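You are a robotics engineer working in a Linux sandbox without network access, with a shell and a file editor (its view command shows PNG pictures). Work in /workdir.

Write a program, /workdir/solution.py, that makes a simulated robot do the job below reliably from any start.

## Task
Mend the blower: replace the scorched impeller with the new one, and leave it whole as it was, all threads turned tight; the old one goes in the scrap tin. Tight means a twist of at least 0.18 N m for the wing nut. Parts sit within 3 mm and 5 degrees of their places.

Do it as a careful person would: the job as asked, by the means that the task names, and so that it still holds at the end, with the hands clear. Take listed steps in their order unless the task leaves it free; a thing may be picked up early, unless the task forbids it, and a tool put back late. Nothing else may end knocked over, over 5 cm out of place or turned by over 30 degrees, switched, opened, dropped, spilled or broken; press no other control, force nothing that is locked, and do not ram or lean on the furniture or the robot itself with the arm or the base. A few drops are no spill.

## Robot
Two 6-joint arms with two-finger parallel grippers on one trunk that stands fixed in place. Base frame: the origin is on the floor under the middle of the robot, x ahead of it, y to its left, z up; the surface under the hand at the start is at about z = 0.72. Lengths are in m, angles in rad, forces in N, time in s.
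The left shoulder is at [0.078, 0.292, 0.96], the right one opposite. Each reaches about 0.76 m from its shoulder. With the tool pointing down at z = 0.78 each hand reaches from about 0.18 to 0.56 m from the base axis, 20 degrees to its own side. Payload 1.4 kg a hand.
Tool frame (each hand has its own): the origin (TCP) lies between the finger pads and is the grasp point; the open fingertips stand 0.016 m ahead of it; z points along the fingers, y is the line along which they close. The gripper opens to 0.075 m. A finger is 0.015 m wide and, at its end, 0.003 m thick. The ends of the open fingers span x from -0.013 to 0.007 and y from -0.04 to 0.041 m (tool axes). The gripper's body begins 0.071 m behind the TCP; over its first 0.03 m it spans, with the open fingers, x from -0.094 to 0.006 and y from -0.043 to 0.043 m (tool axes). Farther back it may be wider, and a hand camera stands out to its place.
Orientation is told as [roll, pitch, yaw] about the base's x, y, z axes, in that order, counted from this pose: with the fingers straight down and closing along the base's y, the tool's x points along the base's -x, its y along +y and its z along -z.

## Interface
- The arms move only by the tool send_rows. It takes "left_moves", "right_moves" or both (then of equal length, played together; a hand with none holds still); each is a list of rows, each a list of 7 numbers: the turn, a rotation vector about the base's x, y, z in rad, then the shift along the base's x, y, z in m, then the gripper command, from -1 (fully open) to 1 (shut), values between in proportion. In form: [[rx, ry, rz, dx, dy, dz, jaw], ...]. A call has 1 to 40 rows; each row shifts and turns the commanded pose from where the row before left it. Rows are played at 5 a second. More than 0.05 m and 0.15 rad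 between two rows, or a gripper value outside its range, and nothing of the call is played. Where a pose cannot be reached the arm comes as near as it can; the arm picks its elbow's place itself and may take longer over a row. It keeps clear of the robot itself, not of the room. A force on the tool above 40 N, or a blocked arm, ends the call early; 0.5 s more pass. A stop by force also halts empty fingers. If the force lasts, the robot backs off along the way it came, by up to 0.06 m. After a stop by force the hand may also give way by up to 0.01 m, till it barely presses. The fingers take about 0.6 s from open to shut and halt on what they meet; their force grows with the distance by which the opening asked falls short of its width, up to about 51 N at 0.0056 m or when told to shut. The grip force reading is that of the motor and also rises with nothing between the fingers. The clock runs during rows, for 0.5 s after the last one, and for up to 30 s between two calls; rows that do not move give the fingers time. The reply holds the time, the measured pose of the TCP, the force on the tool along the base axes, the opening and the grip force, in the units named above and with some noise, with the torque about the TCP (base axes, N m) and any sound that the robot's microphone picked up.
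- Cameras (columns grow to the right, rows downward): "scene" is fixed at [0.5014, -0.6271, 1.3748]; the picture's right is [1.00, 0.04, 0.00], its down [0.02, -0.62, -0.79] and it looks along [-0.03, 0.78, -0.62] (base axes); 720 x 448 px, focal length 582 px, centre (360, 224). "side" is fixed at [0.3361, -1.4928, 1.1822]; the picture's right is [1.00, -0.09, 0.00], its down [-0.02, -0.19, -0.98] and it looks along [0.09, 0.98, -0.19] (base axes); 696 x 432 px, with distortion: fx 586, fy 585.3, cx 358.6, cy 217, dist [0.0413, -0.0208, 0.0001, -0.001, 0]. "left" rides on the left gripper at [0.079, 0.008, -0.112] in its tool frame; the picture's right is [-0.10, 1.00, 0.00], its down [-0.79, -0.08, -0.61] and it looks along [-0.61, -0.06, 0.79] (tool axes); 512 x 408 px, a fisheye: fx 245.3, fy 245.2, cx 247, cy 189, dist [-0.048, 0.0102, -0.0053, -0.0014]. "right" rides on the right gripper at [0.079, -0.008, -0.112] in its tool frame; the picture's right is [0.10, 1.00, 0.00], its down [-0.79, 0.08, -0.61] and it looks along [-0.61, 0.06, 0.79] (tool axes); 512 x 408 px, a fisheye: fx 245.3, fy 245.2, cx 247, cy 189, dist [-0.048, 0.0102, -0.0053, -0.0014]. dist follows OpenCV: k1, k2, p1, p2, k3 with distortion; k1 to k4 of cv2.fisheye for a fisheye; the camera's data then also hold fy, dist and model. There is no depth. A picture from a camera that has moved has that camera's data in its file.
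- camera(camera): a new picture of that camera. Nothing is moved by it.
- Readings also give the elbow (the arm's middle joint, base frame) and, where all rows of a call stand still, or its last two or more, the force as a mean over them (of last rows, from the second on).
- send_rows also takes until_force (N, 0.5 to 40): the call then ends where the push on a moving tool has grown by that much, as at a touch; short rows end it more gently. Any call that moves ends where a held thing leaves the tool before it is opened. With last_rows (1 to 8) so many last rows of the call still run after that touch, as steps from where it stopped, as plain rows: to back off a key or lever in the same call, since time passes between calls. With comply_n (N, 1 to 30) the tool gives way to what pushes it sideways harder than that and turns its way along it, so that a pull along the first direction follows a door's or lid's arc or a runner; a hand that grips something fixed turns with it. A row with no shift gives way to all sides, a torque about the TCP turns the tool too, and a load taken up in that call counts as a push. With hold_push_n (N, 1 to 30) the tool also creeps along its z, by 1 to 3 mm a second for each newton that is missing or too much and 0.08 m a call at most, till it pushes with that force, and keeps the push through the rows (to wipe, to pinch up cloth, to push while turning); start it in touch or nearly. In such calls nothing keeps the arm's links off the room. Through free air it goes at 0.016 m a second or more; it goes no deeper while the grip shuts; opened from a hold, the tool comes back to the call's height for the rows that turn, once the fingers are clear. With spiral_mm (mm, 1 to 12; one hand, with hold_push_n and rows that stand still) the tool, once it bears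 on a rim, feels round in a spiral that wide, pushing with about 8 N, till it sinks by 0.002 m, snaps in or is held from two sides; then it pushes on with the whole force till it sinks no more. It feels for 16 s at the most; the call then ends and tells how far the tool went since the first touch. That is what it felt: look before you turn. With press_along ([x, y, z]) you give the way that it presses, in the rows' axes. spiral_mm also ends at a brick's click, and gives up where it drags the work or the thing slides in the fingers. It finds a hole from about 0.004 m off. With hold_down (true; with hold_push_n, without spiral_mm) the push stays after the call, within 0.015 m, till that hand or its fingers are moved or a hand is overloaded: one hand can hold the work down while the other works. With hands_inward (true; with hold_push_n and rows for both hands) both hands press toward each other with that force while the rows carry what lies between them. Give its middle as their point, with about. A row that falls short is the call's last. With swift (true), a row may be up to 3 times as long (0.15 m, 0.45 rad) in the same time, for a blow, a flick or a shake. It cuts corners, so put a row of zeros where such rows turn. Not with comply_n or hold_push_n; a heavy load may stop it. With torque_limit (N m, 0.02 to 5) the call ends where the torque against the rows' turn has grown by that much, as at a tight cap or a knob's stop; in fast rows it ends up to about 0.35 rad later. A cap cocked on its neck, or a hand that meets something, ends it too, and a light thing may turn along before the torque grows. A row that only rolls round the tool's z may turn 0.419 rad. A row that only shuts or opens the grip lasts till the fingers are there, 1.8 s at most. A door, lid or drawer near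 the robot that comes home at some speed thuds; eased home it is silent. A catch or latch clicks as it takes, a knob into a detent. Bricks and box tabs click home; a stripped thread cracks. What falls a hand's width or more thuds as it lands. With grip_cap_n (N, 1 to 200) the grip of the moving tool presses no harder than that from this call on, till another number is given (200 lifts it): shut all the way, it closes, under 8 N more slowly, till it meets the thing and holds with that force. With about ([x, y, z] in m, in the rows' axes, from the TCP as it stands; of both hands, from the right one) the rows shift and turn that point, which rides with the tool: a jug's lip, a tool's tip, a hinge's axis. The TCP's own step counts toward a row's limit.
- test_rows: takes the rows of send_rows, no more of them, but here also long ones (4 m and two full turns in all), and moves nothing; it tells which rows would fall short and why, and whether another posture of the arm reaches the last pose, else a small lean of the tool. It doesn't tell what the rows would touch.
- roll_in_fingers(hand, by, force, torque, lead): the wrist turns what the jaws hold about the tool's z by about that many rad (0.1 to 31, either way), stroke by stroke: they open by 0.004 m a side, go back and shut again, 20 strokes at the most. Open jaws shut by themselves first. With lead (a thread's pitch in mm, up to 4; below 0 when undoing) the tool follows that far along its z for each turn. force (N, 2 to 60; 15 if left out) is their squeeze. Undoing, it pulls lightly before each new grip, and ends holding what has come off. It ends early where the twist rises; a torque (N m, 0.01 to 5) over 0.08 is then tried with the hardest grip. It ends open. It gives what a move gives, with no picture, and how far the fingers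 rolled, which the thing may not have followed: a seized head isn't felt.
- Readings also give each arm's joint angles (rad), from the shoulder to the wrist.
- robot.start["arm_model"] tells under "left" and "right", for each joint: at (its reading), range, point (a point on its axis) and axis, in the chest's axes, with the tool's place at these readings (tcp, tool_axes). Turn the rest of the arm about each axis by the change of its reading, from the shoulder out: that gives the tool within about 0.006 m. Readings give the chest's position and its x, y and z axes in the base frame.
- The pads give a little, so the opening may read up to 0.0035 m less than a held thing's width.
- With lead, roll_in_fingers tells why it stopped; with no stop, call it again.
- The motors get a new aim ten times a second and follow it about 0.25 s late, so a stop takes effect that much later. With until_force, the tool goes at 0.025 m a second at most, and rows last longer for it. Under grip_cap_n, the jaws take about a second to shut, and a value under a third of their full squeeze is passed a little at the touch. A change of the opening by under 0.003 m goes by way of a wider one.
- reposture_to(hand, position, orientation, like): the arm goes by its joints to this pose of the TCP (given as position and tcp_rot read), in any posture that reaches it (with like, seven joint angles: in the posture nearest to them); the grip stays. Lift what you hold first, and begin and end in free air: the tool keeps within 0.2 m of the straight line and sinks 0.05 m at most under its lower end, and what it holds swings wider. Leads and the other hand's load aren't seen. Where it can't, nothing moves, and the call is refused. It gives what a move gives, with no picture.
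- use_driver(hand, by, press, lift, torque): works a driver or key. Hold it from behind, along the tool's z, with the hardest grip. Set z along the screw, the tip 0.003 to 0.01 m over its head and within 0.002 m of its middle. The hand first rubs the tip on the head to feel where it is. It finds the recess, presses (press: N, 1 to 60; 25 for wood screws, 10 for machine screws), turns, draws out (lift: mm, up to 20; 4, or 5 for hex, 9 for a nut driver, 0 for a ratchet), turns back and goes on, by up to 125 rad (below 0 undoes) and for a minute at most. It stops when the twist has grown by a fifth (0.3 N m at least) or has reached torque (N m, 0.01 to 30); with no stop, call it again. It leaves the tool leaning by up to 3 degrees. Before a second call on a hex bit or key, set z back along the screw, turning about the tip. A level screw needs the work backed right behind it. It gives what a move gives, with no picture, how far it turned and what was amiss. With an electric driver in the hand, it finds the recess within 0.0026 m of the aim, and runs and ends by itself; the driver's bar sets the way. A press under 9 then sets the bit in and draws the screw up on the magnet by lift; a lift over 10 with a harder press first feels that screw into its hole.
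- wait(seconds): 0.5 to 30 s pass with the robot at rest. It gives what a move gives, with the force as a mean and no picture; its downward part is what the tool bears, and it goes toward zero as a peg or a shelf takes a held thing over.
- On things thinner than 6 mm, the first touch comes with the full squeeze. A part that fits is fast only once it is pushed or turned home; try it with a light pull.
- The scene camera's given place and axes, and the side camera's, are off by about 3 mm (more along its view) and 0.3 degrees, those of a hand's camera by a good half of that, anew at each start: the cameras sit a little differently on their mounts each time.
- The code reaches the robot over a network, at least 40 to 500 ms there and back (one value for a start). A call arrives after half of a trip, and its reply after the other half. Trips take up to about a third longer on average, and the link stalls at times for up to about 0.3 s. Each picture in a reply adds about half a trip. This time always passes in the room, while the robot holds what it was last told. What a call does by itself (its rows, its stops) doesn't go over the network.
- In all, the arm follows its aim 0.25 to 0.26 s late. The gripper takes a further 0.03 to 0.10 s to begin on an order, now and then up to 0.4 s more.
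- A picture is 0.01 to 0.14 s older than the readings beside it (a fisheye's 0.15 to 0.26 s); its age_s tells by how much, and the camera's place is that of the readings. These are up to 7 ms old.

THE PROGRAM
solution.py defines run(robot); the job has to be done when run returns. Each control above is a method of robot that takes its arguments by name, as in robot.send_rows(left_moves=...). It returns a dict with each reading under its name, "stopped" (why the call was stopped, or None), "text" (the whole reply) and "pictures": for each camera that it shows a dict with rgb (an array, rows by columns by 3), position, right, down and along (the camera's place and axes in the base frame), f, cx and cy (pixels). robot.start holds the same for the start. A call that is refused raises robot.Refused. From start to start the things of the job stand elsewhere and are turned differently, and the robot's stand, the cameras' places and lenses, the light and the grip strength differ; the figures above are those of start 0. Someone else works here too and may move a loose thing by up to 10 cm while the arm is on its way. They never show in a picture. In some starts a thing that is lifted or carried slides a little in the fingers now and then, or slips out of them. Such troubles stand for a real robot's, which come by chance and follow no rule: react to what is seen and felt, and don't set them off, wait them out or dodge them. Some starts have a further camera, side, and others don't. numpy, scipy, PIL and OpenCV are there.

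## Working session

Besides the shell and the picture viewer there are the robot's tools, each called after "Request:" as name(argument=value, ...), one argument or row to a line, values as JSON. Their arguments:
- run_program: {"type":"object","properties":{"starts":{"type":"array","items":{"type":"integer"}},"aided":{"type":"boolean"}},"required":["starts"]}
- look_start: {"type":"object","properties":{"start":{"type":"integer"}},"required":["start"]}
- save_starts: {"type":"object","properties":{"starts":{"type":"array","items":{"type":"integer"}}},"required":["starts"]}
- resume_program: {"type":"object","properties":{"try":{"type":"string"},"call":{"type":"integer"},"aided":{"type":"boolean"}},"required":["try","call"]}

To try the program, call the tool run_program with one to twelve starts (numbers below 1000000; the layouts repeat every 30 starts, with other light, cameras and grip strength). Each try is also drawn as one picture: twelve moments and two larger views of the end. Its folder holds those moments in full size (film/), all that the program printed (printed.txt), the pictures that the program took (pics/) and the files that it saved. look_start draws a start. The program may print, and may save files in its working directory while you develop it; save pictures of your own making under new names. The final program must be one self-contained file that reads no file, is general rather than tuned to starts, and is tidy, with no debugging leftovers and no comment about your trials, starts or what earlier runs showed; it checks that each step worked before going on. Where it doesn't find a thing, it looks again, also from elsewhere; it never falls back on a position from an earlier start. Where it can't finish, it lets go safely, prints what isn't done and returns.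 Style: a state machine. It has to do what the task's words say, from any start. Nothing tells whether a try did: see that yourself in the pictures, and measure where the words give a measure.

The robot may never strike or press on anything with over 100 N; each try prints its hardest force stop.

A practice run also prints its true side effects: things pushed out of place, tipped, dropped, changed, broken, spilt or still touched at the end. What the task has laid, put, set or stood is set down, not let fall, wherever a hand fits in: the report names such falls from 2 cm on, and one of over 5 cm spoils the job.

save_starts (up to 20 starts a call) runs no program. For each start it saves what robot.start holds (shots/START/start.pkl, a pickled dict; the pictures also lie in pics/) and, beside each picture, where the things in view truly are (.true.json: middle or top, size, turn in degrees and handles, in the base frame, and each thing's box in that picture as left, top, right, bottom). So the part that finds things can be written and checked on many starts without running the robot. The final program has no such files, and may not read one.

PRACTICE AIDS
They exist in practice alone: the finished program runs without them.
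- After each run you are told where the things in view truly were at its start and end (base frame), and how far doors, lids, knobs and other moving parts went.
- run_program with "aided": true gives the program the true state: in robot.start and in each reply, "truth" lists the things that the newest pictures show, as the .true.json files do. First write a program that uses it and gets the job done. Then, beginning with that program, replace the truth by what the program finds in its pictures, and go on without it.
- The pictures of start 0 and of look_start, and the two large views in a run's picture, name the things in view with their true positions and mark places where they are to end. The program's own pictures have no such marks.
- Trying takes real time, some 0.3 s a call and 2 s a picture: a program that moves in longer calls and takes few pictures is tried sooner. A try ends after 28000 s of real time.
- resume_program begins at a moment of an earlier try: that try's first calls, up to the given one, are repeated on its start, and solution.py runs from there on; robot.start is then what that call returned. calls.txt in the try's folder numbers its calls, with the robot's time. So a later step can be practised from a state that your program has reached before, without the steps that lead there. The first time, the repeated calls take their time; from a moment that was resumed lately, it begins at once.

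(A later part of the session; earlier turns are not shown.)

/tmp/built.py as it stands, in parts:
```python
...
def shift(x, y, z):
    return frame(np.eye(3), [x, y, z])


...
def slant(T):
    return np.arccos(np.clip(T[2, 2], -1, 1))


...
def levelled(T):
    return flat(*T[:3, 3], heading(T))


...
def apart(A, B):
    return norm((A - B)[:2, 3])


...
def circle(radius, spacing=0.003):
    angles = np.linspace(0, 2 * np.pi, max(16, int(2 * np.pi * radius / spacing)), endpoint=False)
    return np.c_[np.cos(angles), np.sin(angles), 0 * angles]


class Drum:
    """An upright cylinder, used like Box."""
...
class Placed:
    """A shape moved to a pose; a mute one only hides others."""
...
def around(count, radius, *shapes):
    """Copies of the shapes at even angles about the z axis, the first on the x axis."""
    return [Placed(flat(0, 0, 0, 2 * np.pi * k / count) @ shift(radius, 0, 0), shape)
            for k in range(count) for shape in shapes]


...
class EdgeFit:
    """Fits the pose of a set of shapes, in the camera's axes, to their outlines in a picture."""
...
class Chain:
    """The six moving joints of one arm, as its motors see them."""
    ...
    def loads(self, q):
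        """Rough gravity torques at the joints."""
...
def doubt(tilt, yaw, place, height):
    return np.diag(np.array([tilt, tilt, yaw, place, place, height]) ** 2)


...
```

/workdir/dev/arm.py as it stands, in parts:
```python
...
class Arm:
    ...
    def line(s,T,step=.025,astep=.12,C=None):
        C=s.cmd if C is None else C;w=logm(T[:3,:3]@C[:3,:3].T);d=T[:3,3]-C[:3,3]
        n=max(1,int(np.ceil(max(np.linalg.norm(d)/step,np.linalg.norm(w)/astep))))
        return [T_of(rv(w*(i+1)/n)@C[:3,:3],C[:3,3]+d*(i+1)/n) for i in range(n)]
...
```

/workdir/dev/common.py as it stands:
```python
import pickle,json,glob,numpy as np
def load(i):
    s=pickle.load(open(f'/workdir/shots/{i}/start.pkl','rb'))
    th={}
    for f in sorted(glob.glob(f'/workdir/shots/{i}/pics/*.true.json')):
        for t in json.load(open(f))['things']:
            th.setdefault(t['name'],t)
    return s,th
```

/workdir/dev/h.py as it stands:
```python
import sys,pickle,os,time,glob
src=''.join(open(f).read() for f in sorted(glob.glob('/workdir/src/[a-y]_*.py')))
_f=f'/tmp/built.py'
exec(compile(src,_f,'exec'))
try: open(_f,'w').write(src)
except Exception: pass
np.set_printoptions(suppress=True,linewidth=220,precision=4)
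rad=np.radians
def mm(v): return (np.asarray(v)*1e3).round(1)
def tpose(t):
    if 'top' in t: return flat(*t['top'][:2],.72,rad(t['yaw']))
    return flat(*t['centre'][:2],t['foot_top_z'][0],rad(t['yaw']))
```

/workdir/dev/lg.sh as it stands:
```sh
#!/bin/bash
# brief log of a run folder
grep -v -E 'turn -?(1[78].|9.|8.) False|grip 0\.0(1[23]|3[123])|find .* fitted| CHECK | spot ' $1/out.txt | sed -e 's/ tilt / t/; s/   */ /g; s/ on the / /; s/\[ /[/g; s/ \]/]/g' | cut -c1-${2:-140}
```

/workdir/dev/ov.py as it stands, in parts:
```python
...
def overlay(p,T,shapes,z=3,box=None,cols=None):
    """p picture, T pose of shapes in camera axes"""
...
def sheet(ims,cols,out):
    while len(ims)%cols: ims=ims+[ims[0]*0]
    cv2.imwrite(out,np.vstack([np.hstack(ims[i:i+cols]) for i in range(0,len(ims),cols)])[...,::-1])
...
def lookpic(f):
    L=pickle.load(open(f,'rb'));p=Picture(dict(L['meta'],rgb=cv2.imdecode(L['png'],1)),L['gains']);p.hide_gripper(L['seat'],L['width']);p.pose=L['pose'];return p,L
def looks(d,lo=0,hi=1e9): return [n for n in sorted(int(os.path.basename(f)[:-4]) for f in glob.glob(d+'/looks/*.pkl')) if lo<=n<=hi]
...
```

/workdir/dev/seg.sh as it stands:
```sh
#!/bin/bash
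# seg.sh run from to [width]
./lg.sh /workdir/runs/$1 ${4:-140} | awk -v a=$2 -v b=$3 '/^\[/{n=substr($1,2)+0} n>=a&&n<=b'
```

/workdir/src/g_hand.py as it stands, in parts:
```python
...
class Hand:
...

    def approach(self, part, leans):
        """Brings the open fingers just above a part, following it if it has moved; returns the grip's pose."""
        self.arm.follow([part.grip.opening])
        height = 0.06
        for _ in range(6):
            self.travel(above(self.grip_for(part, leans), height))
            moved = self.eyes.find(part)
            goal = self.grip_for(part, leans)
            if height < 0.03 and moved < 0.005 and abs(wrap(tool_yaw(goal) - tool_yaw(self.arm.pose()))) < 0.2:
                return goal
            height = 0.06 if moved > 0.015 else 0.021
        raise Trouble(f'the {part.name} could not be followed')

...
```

View /tmp/a.png

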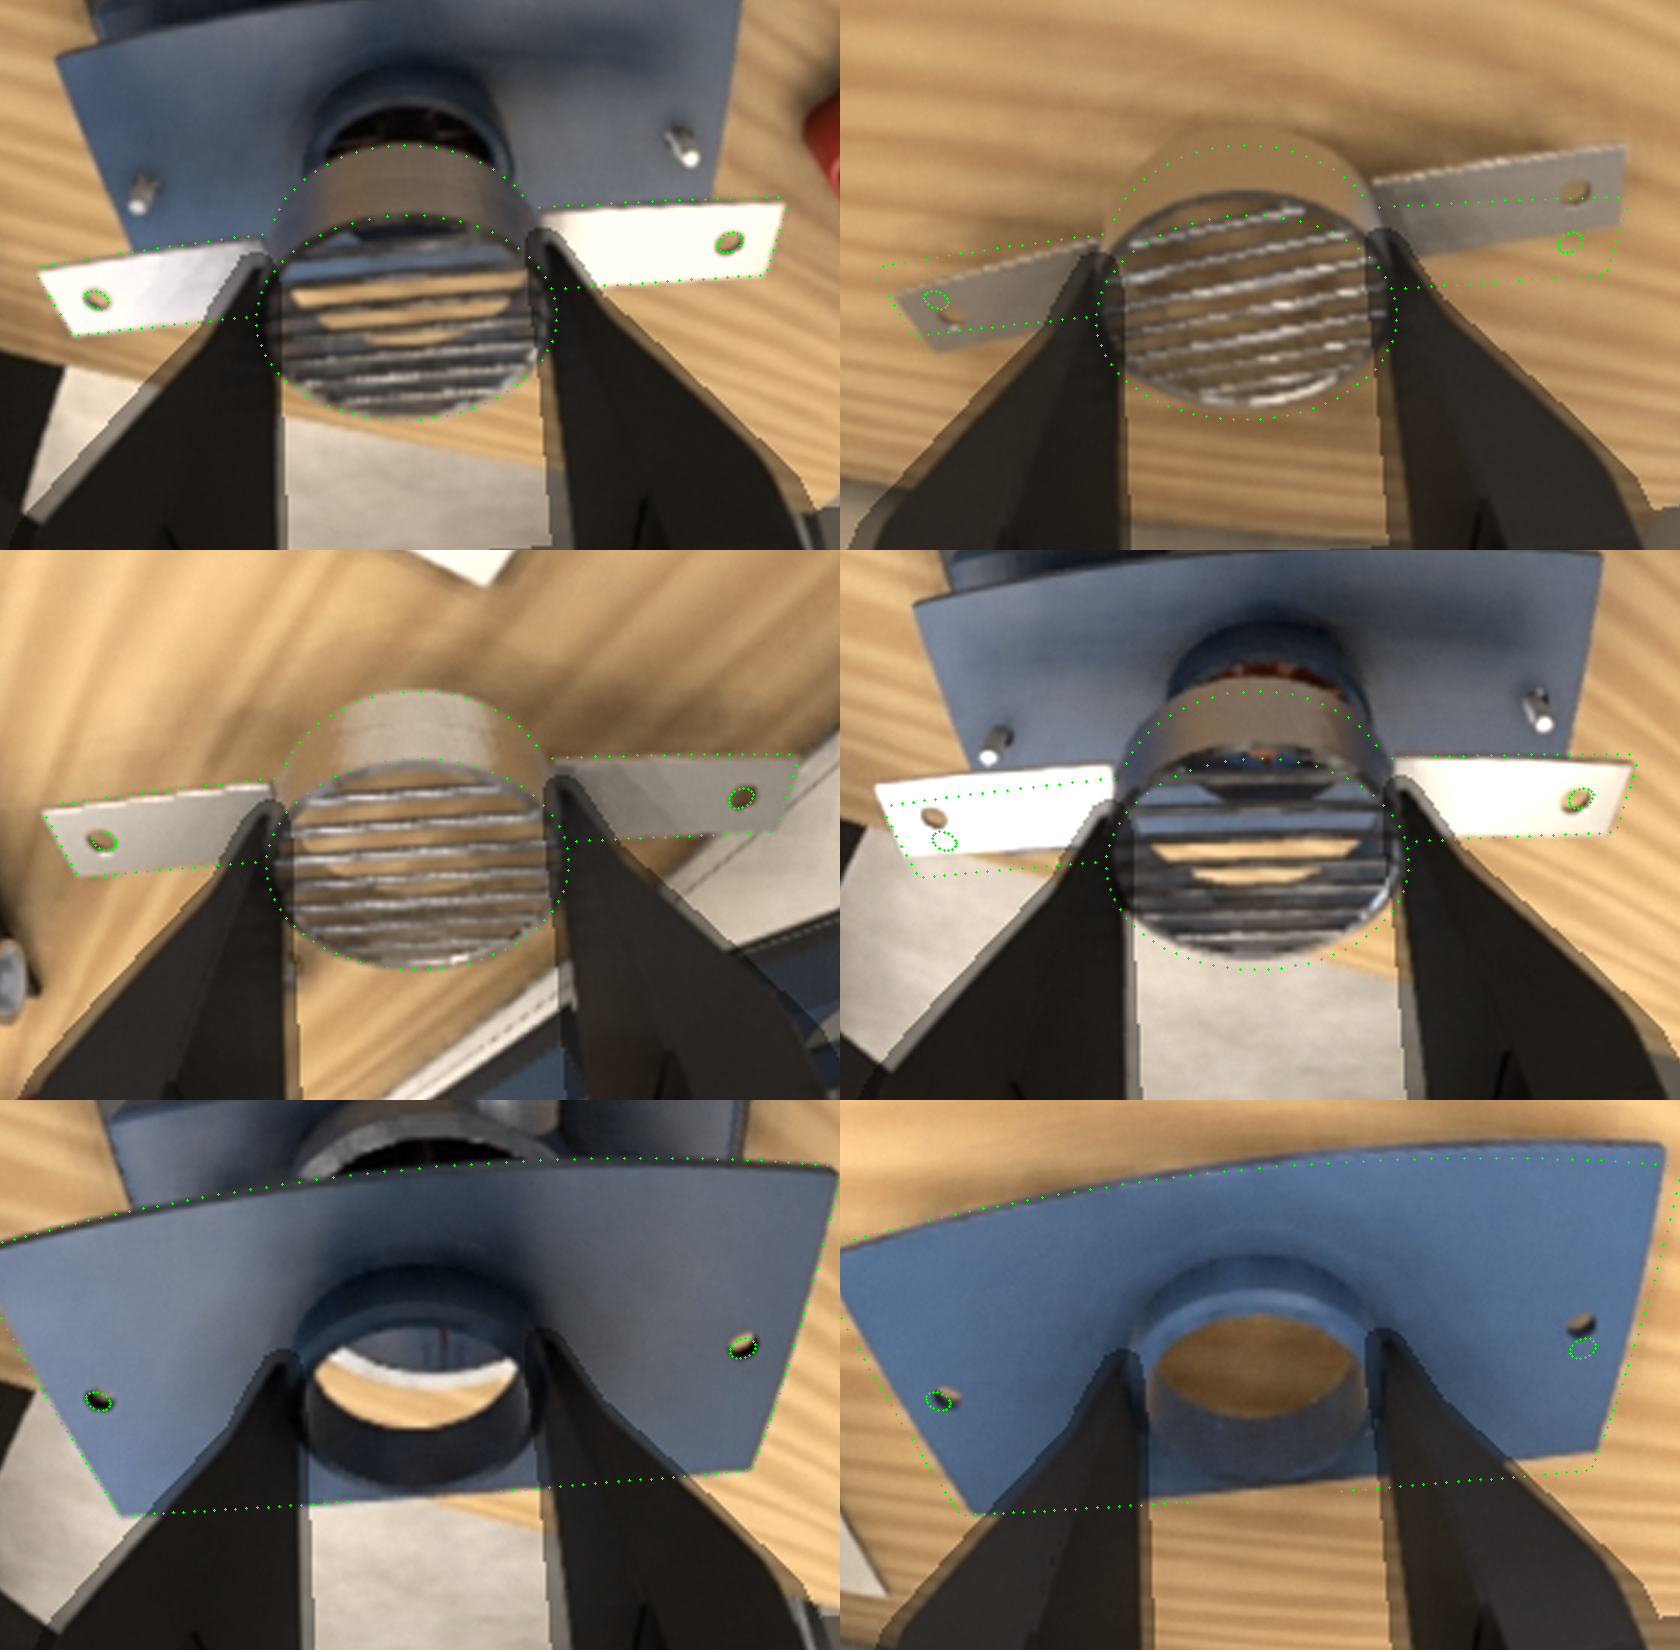

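```bash
cd /workdir/dev; cat > t12.py <<'E'
from ov import *
strap=Box(0,0.002,0.084,0.011,'any');holes=around(2,STUD,Rim(0.002,-0.003,'any'));dr=Drum(0,0.021,0.029,'any')
V={'old':[strap,dr,Rim(.021,.029,'grey'),*holes],'any':[strap,dr,Rim(.021,.029,'any'),*holes],'none':[strap,dr,*holes],
'two':[strap,dr,Rim(.021,.029,'any'),Rim(.021,-.0268,'any'),*holes],'rim':[strap,Drum(0,.021,.029),Rim(.021,.029,'any'),*holes],
'rim2':[strap,Drum(0,.021,.029),Rim(.021,.029,'any'),Rim(.021,-.0268,'any'),*holes]}
R={k:[] for k in V};rng=np.random.default_rng(0)
for d in sorted(glob.glob('../runs/021_*')+glob.glob('../runs/020_start1[25]')):
    first=None
    for n in looks(d,300):
        L=pickle.load(open(f'{d}/looks/{n}.pkl','rb'));nm,st,T=L['parts'][1];t=[x for x in L['truth'] if x['name']==nm]
        if st!='held': first=None
        if st=='fitted' or not t or t[0]['tilt']>1: continue
        C=L['tool']@L['seat']
        if st=='loose':
            if apart(T,L['tool'])>.03: continue
            X=inv(C)@levelled(T)
        else: X=inv(C)@levelled(C@T)
        p,L=lookpic(f'{d}/looks/{n}.pkl')
        for k,sh in V.items():
            f=EdgeFit(p,sh).fit(X,doubt(.05,.05,.003,.003),10);R[k].append((st=='held',np.degrees(slant(C@f.pose)),f.good/f.seen,*mm((C@f.pose-C@X)[:3,3])))
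for k,r in R.items():
    r=np.array(r)
    for h in(0,1): x=r[r[:,0]==h];print(k,h,len(x),'slant',np.percentile(x[:,1],[50,80,90,97]).round(1),'ratio',np.percentile(x[:,2],[3,10,50]).round(2),'dz',np.percentile(x[:,5],[5,50,95]))
E
time python t12.py
```

```text
old 0 83 slant [0.9 1.3 1.9 3.7] ratio [0.54 0.57 0.64] dz [-1.3  0.1  1.5]
old 1 71 slant [0.8 4.4 4.8 5.5] ratio [0.54 0.56 0.61] dz [-0.5  0.1  1.1]
any 0 83 slant [3.5 4.7 5.3 6.1] ratio [0.49 0.53 0.59] dz [-1.89 -0.4   1.38]
any 1 71 slant [2.8 3.7 4.5 4.7] ratio [0.51 0.54 0.62] dz [-4.95  0.1   1.25]
none 0 83 slant [1.9 4.3 5.  5.5] ratio [0.54 0.56 0.67] dz [-1.69 -0.1   1.4 ]
none 1 71 slant [2.3 4.8 5.4 6.3] ratio [0.49 0.54 0.64] dz [-0.5  0.2  1.1]
two 0 83 slant [4.7 5.5 5.8 6.2] ratio [0.43 0.46 0.53] dz [-1.89 -0.4   1.28]
two 1 71 slant [2.9 3.9 4.4 5. ] ratio [0.47 0.5  0.55] dz [-4.65  0.    1.15]
rim 0 83 slant [4.9 6.  6.7 7.6] ratio [0.54 0.57 0.66] dz [-1.79 -0.4   1.27]
rim 1 71 slant [3.  4.2 5.1 5.3] ratio [0.57 0.61 0.69] dz [-0.65  0.    1.  ]
rim2 0 83 slant [5.2 5.7 6.  6.3] ratio [0.48 0.51 0.57] dz [-1.99 -0.5   1.29]
rim2 1 71 slant [3.3 4.5 4.9 5. ] ratio [0.5  0.52 0.58] dz [-0.85  0.    1.05]
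real	1m17.453s
user	1m15.953s
sys	0m0.603s
```

```bash
cd /workdir/dev; awk '/^\[/{n=substr($1,2)+0} n>=745&&n<=860' ../runs/021_start14/out.txt | sed 's/  */ /g' | cut -c1-130 | head -50; awk '/^\[/{n=substr($1,2)+0} n>=715&&n<745' ../runs/021_start14/out.txt | sed 's/  */ /g' | cut -c1-130
```

```text
[745 1235] held wing nut grip pt [ 3.9 -0. 14.8] ytilt 0.2 true [195.2 17.2 47. ] yaw 93 tilt 1 err [-0.7 4.1 0.4] 1deg slant 0.7
[745 1235] DELIVER wing nut on the blower 1
[747 1242] held wing nut grip pt [ 3.9 -0. 14.8] ytilt 0.2 true [-69.9 1.5 118. ] yaw -95 tilt 1 err [-2.5 -0.1 -0.6] 2deg slant 0
[749 1244] held wing nut grip pt [ 3.9 0.1 14.8] ytilt 0.2 true [-71.5 -0.1 95. ] yaw -94 tilt 0 err [-1.9 0. 0.2] 1deg slant 0.1
[757 1255] met 0.0 miss [1.5 0.1 6. ] F [2.6, -0.5, 4.0]
[759 1262] turn -180 False z Mz 0.05 miss [ 0.9 -1.1 3.1] w 0.0132 trim 0.0
[761 1264] free False
[772 1277] grip 0.0132 43.6 miss [ 0.4 -0.3 0.7] tipB [-72.5 0.1 83.6]
[783 1290] grip 0.0133 44.1 miss [ 0.2 0.1 -0.9] tipB [-72.2 -0.3 82. ]
[789 1298] grip 0.0131 44.6 miss [ 0.2 -0.6 0.7] tipB [-72.4 0.4 83.6]
[800 1310] grip 0.0134 44.7 miss [-0. -0.4 1.7] tipB [-72.1 0.4 84.6]
[811 1323] grip 0.0132 43.4 miss [ 0.1 0.3 -1.5] tipB [-72.1 -0.4 81.3]
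[819 1333] grip 0.0133 44.7 miss [ 0.5 -0.8 -2. ] tipB [-72.7 0.7 80.9]
[827 1342] grip 0.0133 44.4 miss [0.6 0.6 1.4] tipB [-72.4 -0.8 84.2]
[836 1353] grip 0.013 43.8 miss [ 0.1 -0.9 0.1] tipB [-72.4 0.9 83. ]
[844 1363] grip 0.0131 44.2 miss [ 0.5 0.9 -0.2] tipB [-72.2 -1.1 82.7]
[855 1376] grip 0.0133 43.8 miss [-0.1 -1. 1.2] tipB [-72.3 1. 84.1]
[715 1195] > ['stopped in row 9 (left hand): the torque grew by the amount asked; the commanded pose is now the measured one'] M [
[715 1195] turn -179 True z 76.0 Mz -0.04 miss [0. 0. 0.] w 0.0123 trim 0.0
[716 1196] turn -7 False z 76.0 Mz 0.31 miss [ 0. -0.2 0.1] w 0.0123 trim 0.0
[717 1198] turn -7 False z 76.0 Mz 0.35 miss [-0.4 -0.7 0.2] w 0.0124 trim 0.0
[718 1199] turn -7 False z 76.0 Mz 0.31 miss [-0.5 -0.6 0.1] w 0.0124 trim 0.0
[719 1200] turn -7 False z 76.0 Mz 0.54 miss [-0.7 -0.9 0.2] w 0.0128 trim 0.0
[720 1202] turn -7 False z 76.0 Mz 0.5 miss [-0.9 -0.5 0.4] w 0.0128 trim 0.0
[722 1205] CHECK wing nut on the blower 2
[722 1205] TAKE wing nut on the blower 1
[725 1211] find wing nut loose 4.9 true [195.2 17.2 0. ] yaw 93 tilt 0 err [-0.4 6.3 -1.8] 2deg slant 0.0
[727 1213] find wing nut loose 0.5 true [195.2 17.2 0. ] yaw 93 tilt 0 err [-0.5 6.7 -1.8] -2deg slant 0.0
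[735 1223] met 3.1 miss [-3.3 1.8 6.1] F [-2.6, 2.3, 13.5]
[742 1230] find wing nut loose 2.8 true [195.2 17.2 0. ] yaw 93 tilt 0 err [-0.1 4. 1.2] 2deg slant 0.0
[743 1232] grip 0.0132 42.2 miss [-0.3 0.2 -0.4] tipB [195.1 23.8 3. ]
```

```bash
cd /workdir/dev; cat > nuts.py <<'E'
# true nut poses in blower frame over looks
from ov import *
d='../runs/'+sys.argv[1];B=None
for n in looks(d,int(sys.argv[2]),int(sys.argv[3])):
    L=pickle.load(open(f'{d}/looks/{n}.pkl','rb'));c=[t for t in L['truth'] if t['name']=='blower body']
    print(n,[(t['centre'],t['yaw'],t['tilt'],t['foot_top_z']) for t in L['truth'] if t['name']==(sys.argv[4] if len(sys.argv)>4 else 'wing nut')])
E
python nuts.py 021_start14 745 830; awk '/^\[/{n=substr($1,2)+0} n>=759&&n<=830' ../runs/021_start14/out.txt | grep turn| sed 's/  */ /g' | cut -c1-130; python - <<'E'
from ov import *
ims=[]
d='../runs/021_start14'
for n in [749]+looks(d,760)[:5]:
    p,L=lookpic(f'{d}/looks/{n}.pkl');ims.append(overlay(p,inv(L['tool']@L['seat'])@L['B'],[Placed(shift(-.072,0,0),Rim(.076,.007,'any'))],500,box=(190,80,110)))
sheet(ims,3,'/tmp/a.png')
E
```

```text
745 [([0.359, 0.127, 0.805], -2.0, 0, [0.796, 0.814]), ([0.236, 0.148, 0.776], -105.0, 1, [0.767, 0.785])]
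747 [([0.359, 0.127, 0.805], -2.0, 0, [0.796, 0.814]), ([0.493, 0.081, 0.847], 67.0, 1, [0.838, 0.856])]
749 [([0.359, 0.127, 0.805], -2.0, 0, [0.796, 0.814]), ([0.495, 0.082, 0.824], 68.0, 0, [0.815, 0.833])]
765 [([0.359, 0.127, 0.805], -2.0, 0, [0.796, 0.814]), ([0.495, 0.082, 0.81], -111.0, 0, [0.801, 0.819])]
776 [([0.359, 0.127, 0.805], -2.0, 0, [0.796, 0.814]), ([0.495, 0.082, 0.81], -111.0, 0, [0.801, 0.819])]
787 [([0.359, 0.127, 0.805], -2.0, 0, [0.796, 0.814]), ([0.495, 0.082, 0.81], -111.0, 0, [0.801, 0.819])]
793 [([0.359, 0.127, 0.805], -2.0, 0, [0.796, 0.814]), ([0.495, 0.081, 0.81], -111.0, 0, [0.801, 0.819])]
804 [([0.359, 0.127, 0.805], -2.0, 0, [0.796, 0.814]), ([0.495, 0.082, 0.81], -111.0, 0, [0.801, 0.819])]
815 [([0.359, 0.127, 0.805], -2.0, 0, [0.796, 0.814]), ([0.495, 0.082, 0.81], -111.0, 0, [0.801, 0.819])]
823 [([0.359, 0.127, 0.805], -2.0, 0, [0.796, 0.814]), ([0.495, 0.082, 0.81], -111.0, 0, [0.801, 0.819])]
[759 1262] turn -180 False z Mz 0.05 miss [ 0.9 -1.1 3.1] w 0.0132 trim 0.0
```

View /tmp/a.png

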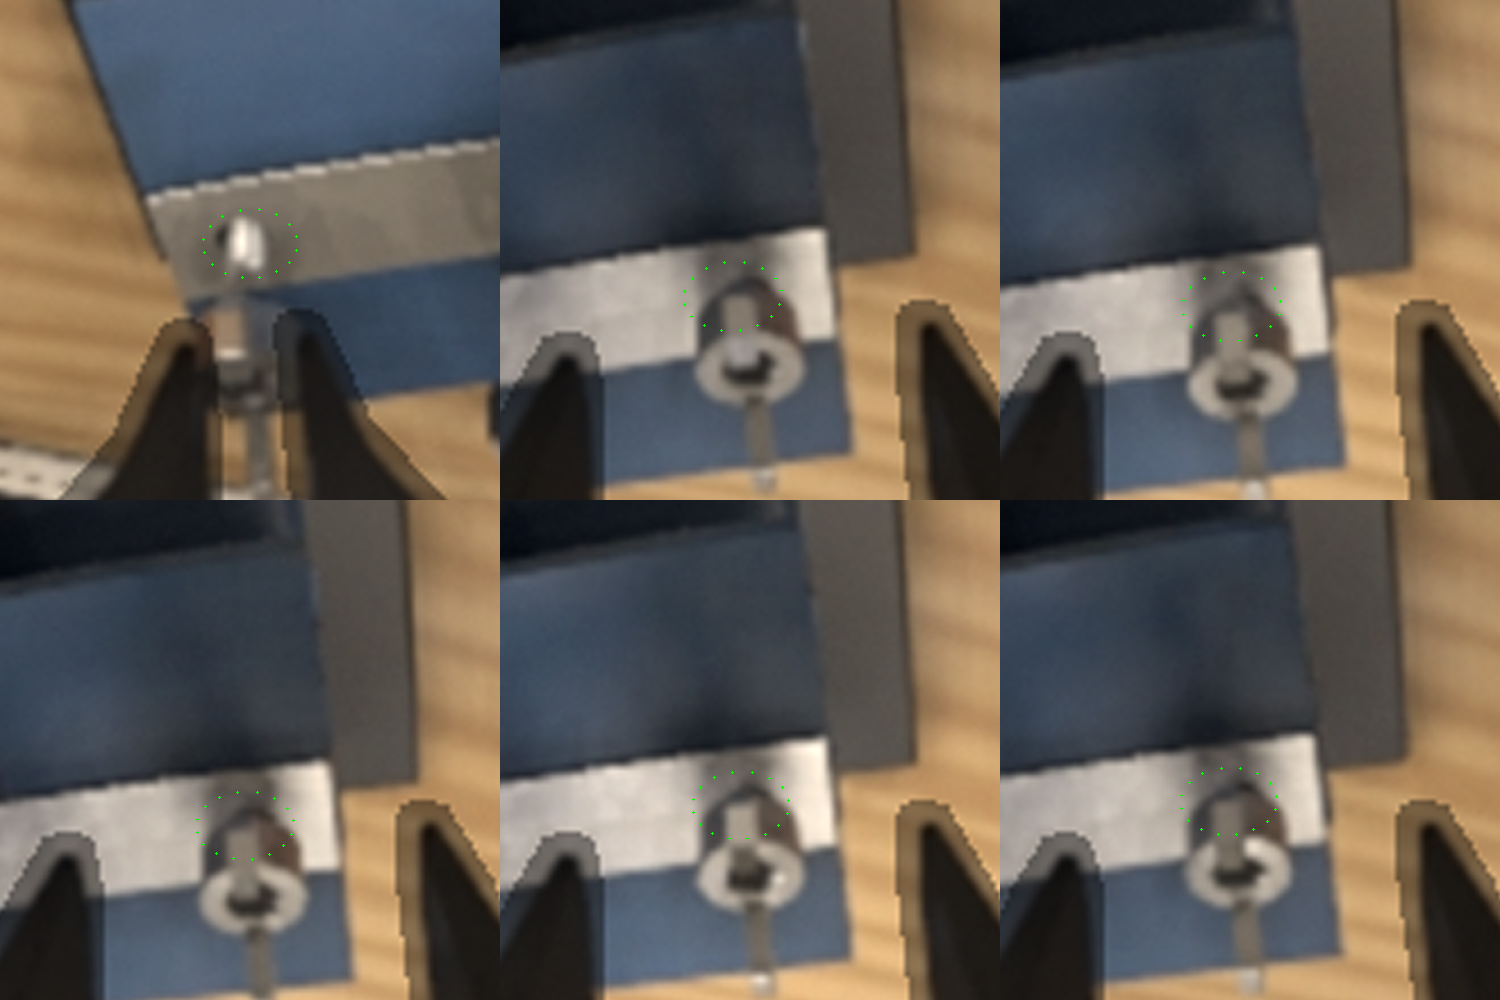

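```bash
cd /workdir/dev; awk '/^\[/{n=substr($1,2)+0} n>=40&&n<=130' ../runs/021_start24/out.txt | sed 's/  */ /g' | cut -c1-120 | head -36; echo; ./seg.sh 021_start24 340 400 120;  echo; ./seg.sh 021_start24 712 820 120 | grep -v "see True"
```

```text
[50 87] spot fan cover [370. 300.] -90
[50 87] spot finger guard [380. -70.] -93
[50 87] spot wing nut [420. 450.] 23
[50 87] spot wing nut [450. 520.] 29
[50 87] TAKE wing nut on the table 10
[53 102] see True 160 209 chi 3 tip [-72.3 -5.4 134.7] corr [ 0.5 -2.2 0.2]
[57 106] see True 179 227 chi 10 tip [-73.5 -0.6 87.1] corr [-2.3 0.9 0.2]
[64 114] grip 0.0327 40.4 miss [ 0.4 -0. 0.4] tipB [-72. -0.5 78.6]
[65 116] turn 23 False z 76.1 Mz -0.09 miss [-0.4 -0.9 0.1] w 0.0327 trim 0.0
[76 129] grip 0.0132 39.9 miss [ 0.4 -0.6 4.5] tipB [-72.7 -0.6 82.8]
[77 133] turn 91 False z 76.3 Mz -0.01 miss [-1. -0.8 3.7] w 0.0132 trim 0.0
[88 146] grip 0.0328 41.1 miss [-1.6 0.8 -1.1] tipB [-71.2 1.7 77. ]
[89 148] turn 90 False z 76.6 Mz -0.08 miss [-0.5 -0.6 -0.4] w 0.0319 trim 0.0
[100 161] grip 0.0126 44.0 miss [ 0.8 -1.8 2. ] tipB [-73.8 -1. 80.3]
[101 163] turn 89 False z 76.8 Mz -0.08 miss [-0.6 -0.7 1.9] w 0.0126 trim 0.0
[112 176] grip 0.0319 41.1 miss [ 0.1 -0.7 1.1] tipB [-72.8 -0.2 79.3]
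[113 178] turn 90 False z 77.1 Mz -0.07 miss [-1.8 -1.1 1. ] w 0.0315 trim 0.0
[124 192] grip 0.0126 42.8 miss [-0.3 -0.1 0.1] tipB [-72.2 0.3 78.6]
[125 194] turn 89 False z 77.3 Mz -0.09 miss [-2.6 -1.6 -0.1] w 0.0125 trim 0.0

[348 485] free False
[362 503] free False
[375 520] free True
[377 522] held wing nut grip pt [3.5 -0. 20.2] ytilt 0.2 true [-75.4 -10.6 135.] yaw -135 t2 err [-2.6 1.7 -4.9] -20deg 
[377 522] DELIVER wing nut table 10
[379 528] held wing nut grip pt [3.5 -0. 20.2] ytilt 0.2 true [381.3 127.7 52.] yaw 146 t2 err [1.8 8.8 -5.1] -21deg sla
[386 539] met 23.7 miss [3.4 -0.9 6.3] F [-1.3, -0.6, 1.9]
Trouble: the wing nut did not come to rest table.
[386 539] RECOVER wing nut table 10
[389 542] held wing nut grip pt [3.5 -0. 20.2] ytilt 0.2 true [383.4 126.9 50.] yaw 147 t3 err [1.4 8.3 -4.5] -22deg sla

[712 1001] held fan cover grip pt [4.5 0.3 19.1] ytilt 0.3 true [2. 0.2 112.] yaw 179 t0 err [-0.3 -0.6 -0.] 1deg slant 
[712 1001] DELIVER fan cover table 7
[714 1004] held fan cover grip pt [4.7 0.1 19.1] ytilt 0.1 true [157.6 195.5 38.] yaw -175 t0 err [-1.1 0.8 1.6] 1deg sl
[719 1013] met 1.1 miss [-1.9 -0.6 7.1] F [-3.2, -0.3, 5.8]
[723 1017] find fan cover loose 1.1 true [158.6 194.6 0.] yaw -175 t0 err [-1.3 0.6 2.] 1deg slant 0.2
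[723 1017] TAKE scorched impeller in the tin 6
Trouble: the fingers met something at the scorched impeller.
[730 1027] RECOVER scorched impeller in the tin 6
[738 1039] TAKE scorched impeller in the tin 6
[754 1059] grip 0.0145 42.9 miss [-1. 0.7 -2.8] tipB [0.6 1.1 71.1]
[755 1061] > ['heard: pop'] M [0.01, -0.02, 0.01] w 0.0145
[756 1061] held scorched impeller grip pt [-1.1 0.1 13.5] ytilt 0.1 true [0.2 -2. 95.] yaw 179 t0 err [-0.7 -0.8 0.3] 1d
[756 1061] DELIVER scorched impeller in the tin 6
[758 1067] held scorched impeller grip pt [-1.1 0.1 14.] ytilt 0.1 true [-259.6 -84.9 50.] yaw 55 t42 err [-9.2 -13.6 21
[758 1067] find scrap tin loose 4.2 true [-271.2 -101. 0.] yaw -173 tNone err [-4.4 -2.3 -1.] 1deg slant 0.3
[766 1080] met -0.2 miss [-0.1 -1.2 5.8] F [-3.2, 1.9, 1.9]
[770 1085] find scorched impeller loose 7.1 true [-273.8 -94.2 4.] yaw 58 t0 err [2.2 -4.8 1.8] 1deg slant 1.7
[770 1085] TAKE new impeller blower 5
[773 1092] find new impeller loose 0.8 true [-39.7 132. 0.] yaw -145 t0 err [-0.7 -0.3 2.7] 1deg slant 2.3
[775 1094] find new impeller loose 0.6 true [-39.7 132. 0.] yaw -145 t0 err [-1.2 -0. 4.4] 1deg slant 0.6
[786 1109] met -1.4 miss [2.2 -0.3 7.6] F [0.9, -1.7, 5.4]
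Trouble: the fingers met something at the new impeller.
[787 1110] RECOVER new impeller blower 5
[795 1123] TAKE new impeller blower 5
[798 1129] find new impeller loose 2.1 true [-39.6 131. 0.] yaw -145 t0 err [-3.4 2.8 3.2] 1deg slant 2.3
[800 1130] find new impeller loose 0.3 true [-39.6 131. 0.] yaw -145 t0 err [-3.7 2.7 4.5] 1deg slant 0.2
[810 1144] met -2.3 miss [-0.1 -0.5 5.] F [-1.7, 1.1, 2.8]
[817 1150] find new impeller loose 0.4 true [-39.6 131. 0.] yaw -145 t0 err [-3.6 2.4 4.5] 1deg slant 0.8
[818 1152] grip 0.0144 42.8 miss [-2. 0.7 0.7] tipB [-42.7 135.9 29.9]
[820 1155] held new impeller grip pt [-3.2 -0. 17.6] ytilt 0.4 true [-38.7 132.1 46.] yaw -145 t0 err [-4.2 0.2 3.1] 1de
[820 1155] DELIVER new impeller blower 5
```

```bash
cd /workdir/dev; cat > sends.py <<'E'
from h import *
from common import load
def sends(d):
    f=open(f'/workdir/runs/{d}/sends.pkl','rb');r=[]
    while True:
        try: r.append(pickle.load(f))
        except EOFError: return r
def show(d,a,b):
    pc=None
    for s in sends(d):
        if a<=s['n']<=b: print(s['n'],s['who'][-2][:6],s['who'][-1][:6],s['rows'],'dc',None if pc is None else mm(s['c']-pc).round().astype(int),'dq',mm(s['q']-s['q0']).round().astype(int),'trail',mm(s['c']-s['q']).round().astype(int),'miss',mm((s['pose']-s['goal'])[:3,3]),'Fz',s['F'][2])
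        pc=s['c']
if __name__=='__main__':
    d=sys.argv[1];show(d,int(sys.argv[2]),int(sys.argv[3]));s=sends(d)[-1];print(mm(s['trail']).T)
E
python sends.py 021_start24 64 101 | sed 's/  */ /g; s/\[ /[/g'; python sends.py 021_start24 378 388| sed 's/  */ /g; s/\[ /[/g'
```

```text
64 grip follow 1 dc [0 0 0 0 0 0] dq [1 -5 11 -9 3 -2] trail [-4 -10 5 -2 1 2] miss [0.4 -0. 0.4] Fz -0.1
65 swing follow 5 dc [27 91 -161 178 139 415] dq [21 75 -153 172 134 401] trail [2 6 -4 5 6 16] miss [-0.4 -0.9 0.1] Fz -0.6
66 grip follow 2 dc [0 0 0 -1 0 -10] dq [0 -2 7 -7 4 -3] trail [2 8 -11 11 2 9] miss [0.3 1. -0.8] Fz 0.0
67 grip follow 2 dc [0 -22 -11 13 -13 0] dq [0 -1 -11 20 -7 2] trail [2 -13 -11 4 -4 7] miss [-1.6 0.5 -1.6] Fz -2.4
68 swing follow 7 dc [-86 16 7 2 -586 -1589] dq [-81 -16 18 -10 -585 -1581] trail [-4 18 -21 16 -5 -2] miss [-0.1 -0.1 2. ] Fz 0.0
70 go follow 5 dc [-2 12 -4 -6 17 22] dq [-2 15 -20 10 8 16] trail [-4 14 -5 0 4 5] miss [0.2 0. 3.9] Fz 1.6
71 grip settle 2 dc [0 8 0 -9 -11 0] dq [0 13 -6 -5 -2 2] trail [-4 10 2 -4 -6 3] miss [1. -0.7 -0.8] Fz -0.3
72 grip settle 2 dc [-1 -25 8 8 0 -7] dq [0 -1 1 7 0 -1] trail [-5 -14 9 -4 -6 -3] miss [-0.5 0.3 -0.7] Fz -0.2
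73 grip settle 2 dc [0 -4 6 -8 0 0] dq [-1 0 2 -4 -1 0] trail [-4 -19 14 -7 -5 -3] miss [-0. 0.2 -1. ] Fz -0.1
74 grip settle 2 dc [0 -4 5 -3 0 0] dq [0 -1 1 0 0 0] trail [-4 -22 18 -10 -5 -3] miss [-0.1 0.2 -0.9] Fz 0.3
75 grip settle 2 dc [0 -4 4 -3 0 0] dq [-1 -5 9 -5 -2 -1] trail [-3 -21 12 -8 -3 -2] miss [-0.3 0.6 -0.4] Fz -0.7
76 grip follow 1 dc [0 0 0 0 0 0] dq [0 -14 11 -8 -6 -3] trail [-3 -6 2 1 3 0] miss [0.4 -0.6 4.5] Fz 0.2
77 swing follow 14 dc [90 28 -22 12 593 1590] dq [84 14 -28 24 586 1577] trail [3 8 8 -12 10 14] miss [-1. -0.8 3.7] Fz -0.6
78 grip follow 2 dc [0 -1 -3 6 -4 -8] dq [1 -2 4 -4 1 -2] trail [3 9 1 -3 6 8] miss [0. -0.1 0.1] Fz 0.0
79 grip follow 2 dc [0 -23 -20 24 -14 0] dq [0 0 -15 22 -8 1] trail [2 -14 -4 -1 0 8] miss [-1.9 -0.8 -0.6] Fz -2.4
80 swing follow 7 dc [-89 15 26 -20 -572 -1579] dq [-81 -8 25 -23 -559 -1570] trail [-5 10 -3 2 -12 0] miss [0.4 -0. 2.1] Fz -0.1
82 go follow 4 dc [0 5 17 -28 0 23] dq [-2 6 -6 -9 -7 16] trail [-2 8 20 -18 -5 6] miss [1.7 -0.5 4.8] Fz 1.1
83 grip settle 2 dc [7 2 16 -12 0 0] dq [3 1 25 -18 0 2] trail [1 10 11 -11 -5 5] miss [-1.5 -1. -2. ] Fz 1.2
84 grip settle 2 dc [-6 1 -24 21 0 0] dq [-2 7 -21 19 1 1] trail [-2 4 8 -10 -6 4] miss [-0.7 0.2 -0.3] Fz 0.0
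85 grip settle 2 dc [0 -20 7 -8 0 0] dq [0 -2 8 -10 1 0] trail [-3 -14 7 -7 -7 5] miss [-0.3 0. -1.2] Fz -2.6
86 grip settle 2 dc [0 -4 4 -3 0 0] dq [-1 0 1 -4 -4 -1] trail [-2 -18 10 -6 -3 6] miss [0.4 -0.5 -1. ] Fz 0.4
87 grip settle 2 dc [6 -4 3 10 11 0] dq [4 -7 13 -1 6 1] trail [0 -15 0 6 2 5] miss [-2.2 -0.6 -1.1] Fz -0.8
88 grip follow 1 dc [0 0 0 0 0 0] dq [-2 0 1 0 2 -1] trail [2 -15 -1 6 0 6] miss [-1.6 0.8 -1.1] Fz 0.2
89 swing follow 7 dc [82 29 -25 9 578 1563] dq [81 13 -30 18 572 1561] trail [3 2 4 -3 6 8] miss [-0.5 -0.6 -0.4] Fz -1.4
90 grip follow 2 dc [0 0 0 0 0 -1] dq [0 0 -1 -3 1 1] trail [3 2 5 0 5 6] miss [0.8 -0.5 0.5] Fz 0.8
91 grip follow 2 dc [0 -18 -19 20 -12 -8] dq [1 -2 -12 23 -5 -3] trail [1 -14 -2 -3 -3 0] miss [-1.6 -0.7 0.3] Fz -1.9
92 swing follow 7 dc [-88 5 29 -20 -575 -1570] dq [-80 -7 7 -11 -568 -1566] trail [-7 -2 20 -12 -10 -3] miss [1.1 -1.8 2.3] Fz 0.8
94 go follow 4 dc [0 -12 12 -22 0 22] dq [-4 -4 22 -24 -7 11] trail [-3 -10 11 -9 -4 8] miss [1. -0.9 3. ] Fz 0.5
95 grip settle 2 dc [0 16 6 -3 11 0] dq [-1 0 18 -11 1 -2] trail [-2 6 -1 -2 6 10] miss [-0.5 1.1 -1.9] Fz -0.4
96 grip settle 2 dc [7 3 -15 12 0 4] dq [4 3 -16 12 0 4] trail [1 6 1 -1 6 10] miss [-0.5 -1.6 0.8] Fz -0.2
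97 grip settle 2 dc [-6 -17 7 -8 0 0] dq [-2 -2 1 -6 4 3] trail [-3 -9 7 -3 1 7] miss [1.3 -0.7 1.8] Fz -0.5
98 grip settle 2 dc [-1 14 4 8 -9 -10] dq [-1 2 8 5 -2 -1] trail [-3 4 3 -1 -6 -3] miss [-1.6 1.2 -1.3] Fz 1.3
99 grip settle 2 dc [0 0 -11 -8 0 0] dq [0 1 -6 -2 -2 -2] trail [-4 3 -2 -6 -5 -1] miss [0.1 0.1 -0.1] Fz -0.3
100 grip follow 1 dc [0 0 0 0 0 0] dq [0 2 -12 6 -8 1] trail [-4 0 10 -11 3 -2] miss [0.8 -1.8 2. ] Fz 1.6
101 swing follow 7 dc [89 8 -15 20 587 1563] dq [82 -7 11 -4 582 1544] trail [3 16 -16 12 8 17] miss [-0.6 -0.7 1.9] Fz -1.0
[[-3.1 0.9 3.1 -2.5 -1.5 -2.6]
 [3.7 14.9 4.5 5.9 3.5 5.8]]
378 go follow 26 dc [-1106 -193 718 -180 -710 -2461] dq [-1101 -229 758 -193 -713 -2450] trail [-7 24 10 -14 0 -2] miss [1.6 -0.7 7.4] Fz 1.4
380 go follow 5 dc [0 11 0 -14 8 0] dq [-1 8 13 -24 0 -2] trail [-6 27 -3 -3 9 0] miss [1.3 -0.3 5.7] Fz 1.5
381 go follow 4 dc [0 5 -6 0 0 0] dq [1 3 0 -4 0 1] trail [-7 29 -10 1 8 -1] miss [1.7 -0.5 7.2] Fz 0.8
382 go follow 5 dc [0 5 3 -17 0 0] dq [-2 6 1 -13 -2 0] trail [-5 29 -7 -3 10 -1] miss [3. 0.9 7.6] Fz 1.3
383 go follow 5 dc [0 6 3 0 0 0] dq [-1 18 -9 7 0 -3] trail [-4 17 4 -10 10 2] miss [1.3 0.4 5. ] Fz 0.5
384 go follow 4 dc [9 6 14 -16 0 9] dq [5 4 19 -20 0 4] trail [0 19 0 -6 9 7] miss [0.2 -2.9 2.3] Fz 1.3
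385 go follow 4 dc [-9 6 -10 -8 0 -9] dq [-5 4 -2 -6 0 -5] trail [-4 21 -8 -8 10 3] miss [0.4 -0.3 3.9] Fz 1.3
386 go follow 4 dc [9 6 2 -8 0 8] dq [5 2 -1 -11 1 6] trail [0 25 -5 -5 8 5] miss [3.4 -0.9 6.3] Fz 1.9
387 go follow 6 dc [0 -97 -26 90 -3 0] dq [0 -70 -25 83 -1 1] trail [-1 -2 -6 2 6 4] miss [0.8 0.2 6. ] Fz -0.9
388 go follow 4 dc [-9 56 6 -28 3 -8] dq [-4 30 4 -23 1 -9] trail [-6 24 -4 -4 9 5] miss [3. 0.8 5.9] Fz 0.9
[[-3.1 0.9 3.1 -2.5 -1.5 -2.6]
 [3.7 14.9 4.5 5.9 3.5 5.8]]
```

```bash
cd /workdir/dev; cat > t13.py <<'E'
from sends import *
import matplotlib;matplotlib.use('Agg');import matplotlib.pyplot as plt
ch=Chain(load(0)[0],'left')
ds=['021_start24','021_start13','021_start16','021_start28']
fig,ax=plt.subplots(len(ds),5,figsize=(19,3*len(ds)))
for i,d in enumerate(ds):
    S=[s for s in sends(d) if s['who'][-2]=='go' and (s['who'][-3]=='travel' or s['who'][-3]=='approach')]
    Q=np.array([s['q'] for s in S]);T=np.array([s['c']-s['q'] for s in S])*1e3;W=np.array([s['way'] for s in S]);Ld=np.array([ch.loads(q) for q in Q]);D=abs(Q-np.array([s['q0'] for s in S]))
    for k,j in enumerate((0,1,2,3,5)):
        m=D[:,j]>.03;x=Ld[:,j] if j in(1,2,3) else Q[:,j]
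        ax[i,k].scatter(x[m],T[m,j],c=W[m,j],cmap='bwr',s=12);ax[i,k].set_title(f'{d} j{j}');ax[i,k].set_ylim(-35,35);ax[i,k].grid()
plt.tight_layout();plt.savefig('/tmp/a.png',dpi=80)
E
python t13.py
```

```text
Traceback (most recent call last):
  File "/workdir/dev/t13.py", line 2, in <module>
    import matplotlib;matplotlib.use('Agg');import matplotlib.pyplot as plt
    ^^^^^^^^^^^^^^^^^
ModuleNotFoundError: No module named 'matplotlib'
```

View /tmp/a.png

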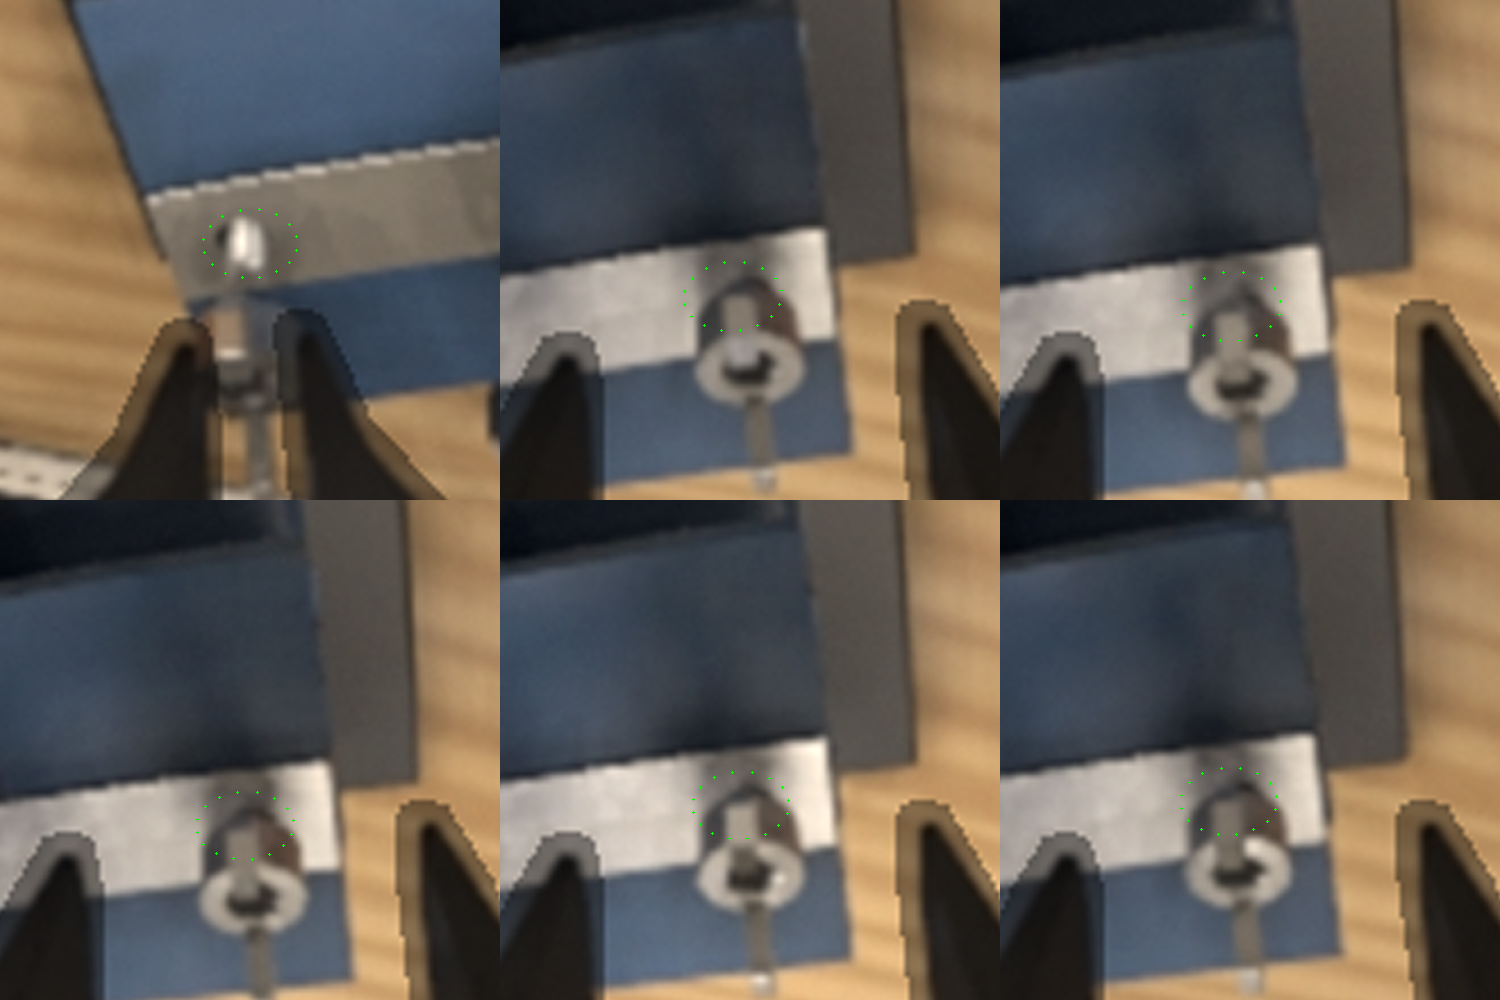

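```bash
cd /workdir/dev; cat > plot.py <<'E'
import numpy as np,cv2
def scat(x,y,c,title,yl,size=(300,220),xl=None):
    w,h=size;im=np.full((h,w,3),255,np.uint8);xl=xl or (np.min(x),np.max(x)+1e-9)
    Y=lambda v:int(h-1-(v-yl[0])/(yl[1]-yl[0])*(h-1))
    for v in np.arange(np.ceil(yl[0]/yl[2])*yl[2],yl[1],yl[2]): cv2.line(im,(0,Y(v)),(w,Y(v)),(120,)*3 if abs(v)<1e-9 else (220,)*3,1)
    for a,b,k in zip(x,y,c): cv2.circle(im,(int(5+(a-xl[0])/(xl[1]-xl[0])*(w-10)),Y(b)),2,(220,0,0) if k>0 else (0,0,220) if k<0 else (0,160,0),-1)
    cv2.putText(im,f'{title} x {xl[0]:.2f}..{xl[1]:.2f}',(2,12),0,.4,(0,0,0));cv2.rectangle(im,(0,0),(w-1,h-1),(0,0,0));return im
E
cat > t13.py <<'E'
from sends import *
from plot import scat
from ov import sheet
ch=Chain(load(0)[0],'left');ims=[]
for i,d in enumerate(['021_start24','021_start13','021_start16','021_start28']):
    S=[s for s in sends(d) if s['who'][-2]=='go' and (s['who'][-3] in('travel','lift','set_down'))]
    Q=np.array([s['q'] for s in S]);T=np.array([s['c']-s['q'] for s in S])*1e3;W=np.array([s['way'] for s in S]);Ld=np.array([ch.loads(q) for q in Q]);D=abs(Q-np.array([s['q0'] for s in S]))
    for k,j in enumerate((0,1,2,3,5)):
        m=D[:,j]>.03;x=Ld[:,j] if j in(1,2,3) else Q[:,j]
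        ims.append(scat(x[m],T[m,j],W[m,j],f'{d[-2:]} j{j}',(-35,35,10)))
sheet(ims,5,'/tmp/a.png')
E
python t13.py
```

```text
(no output)
```

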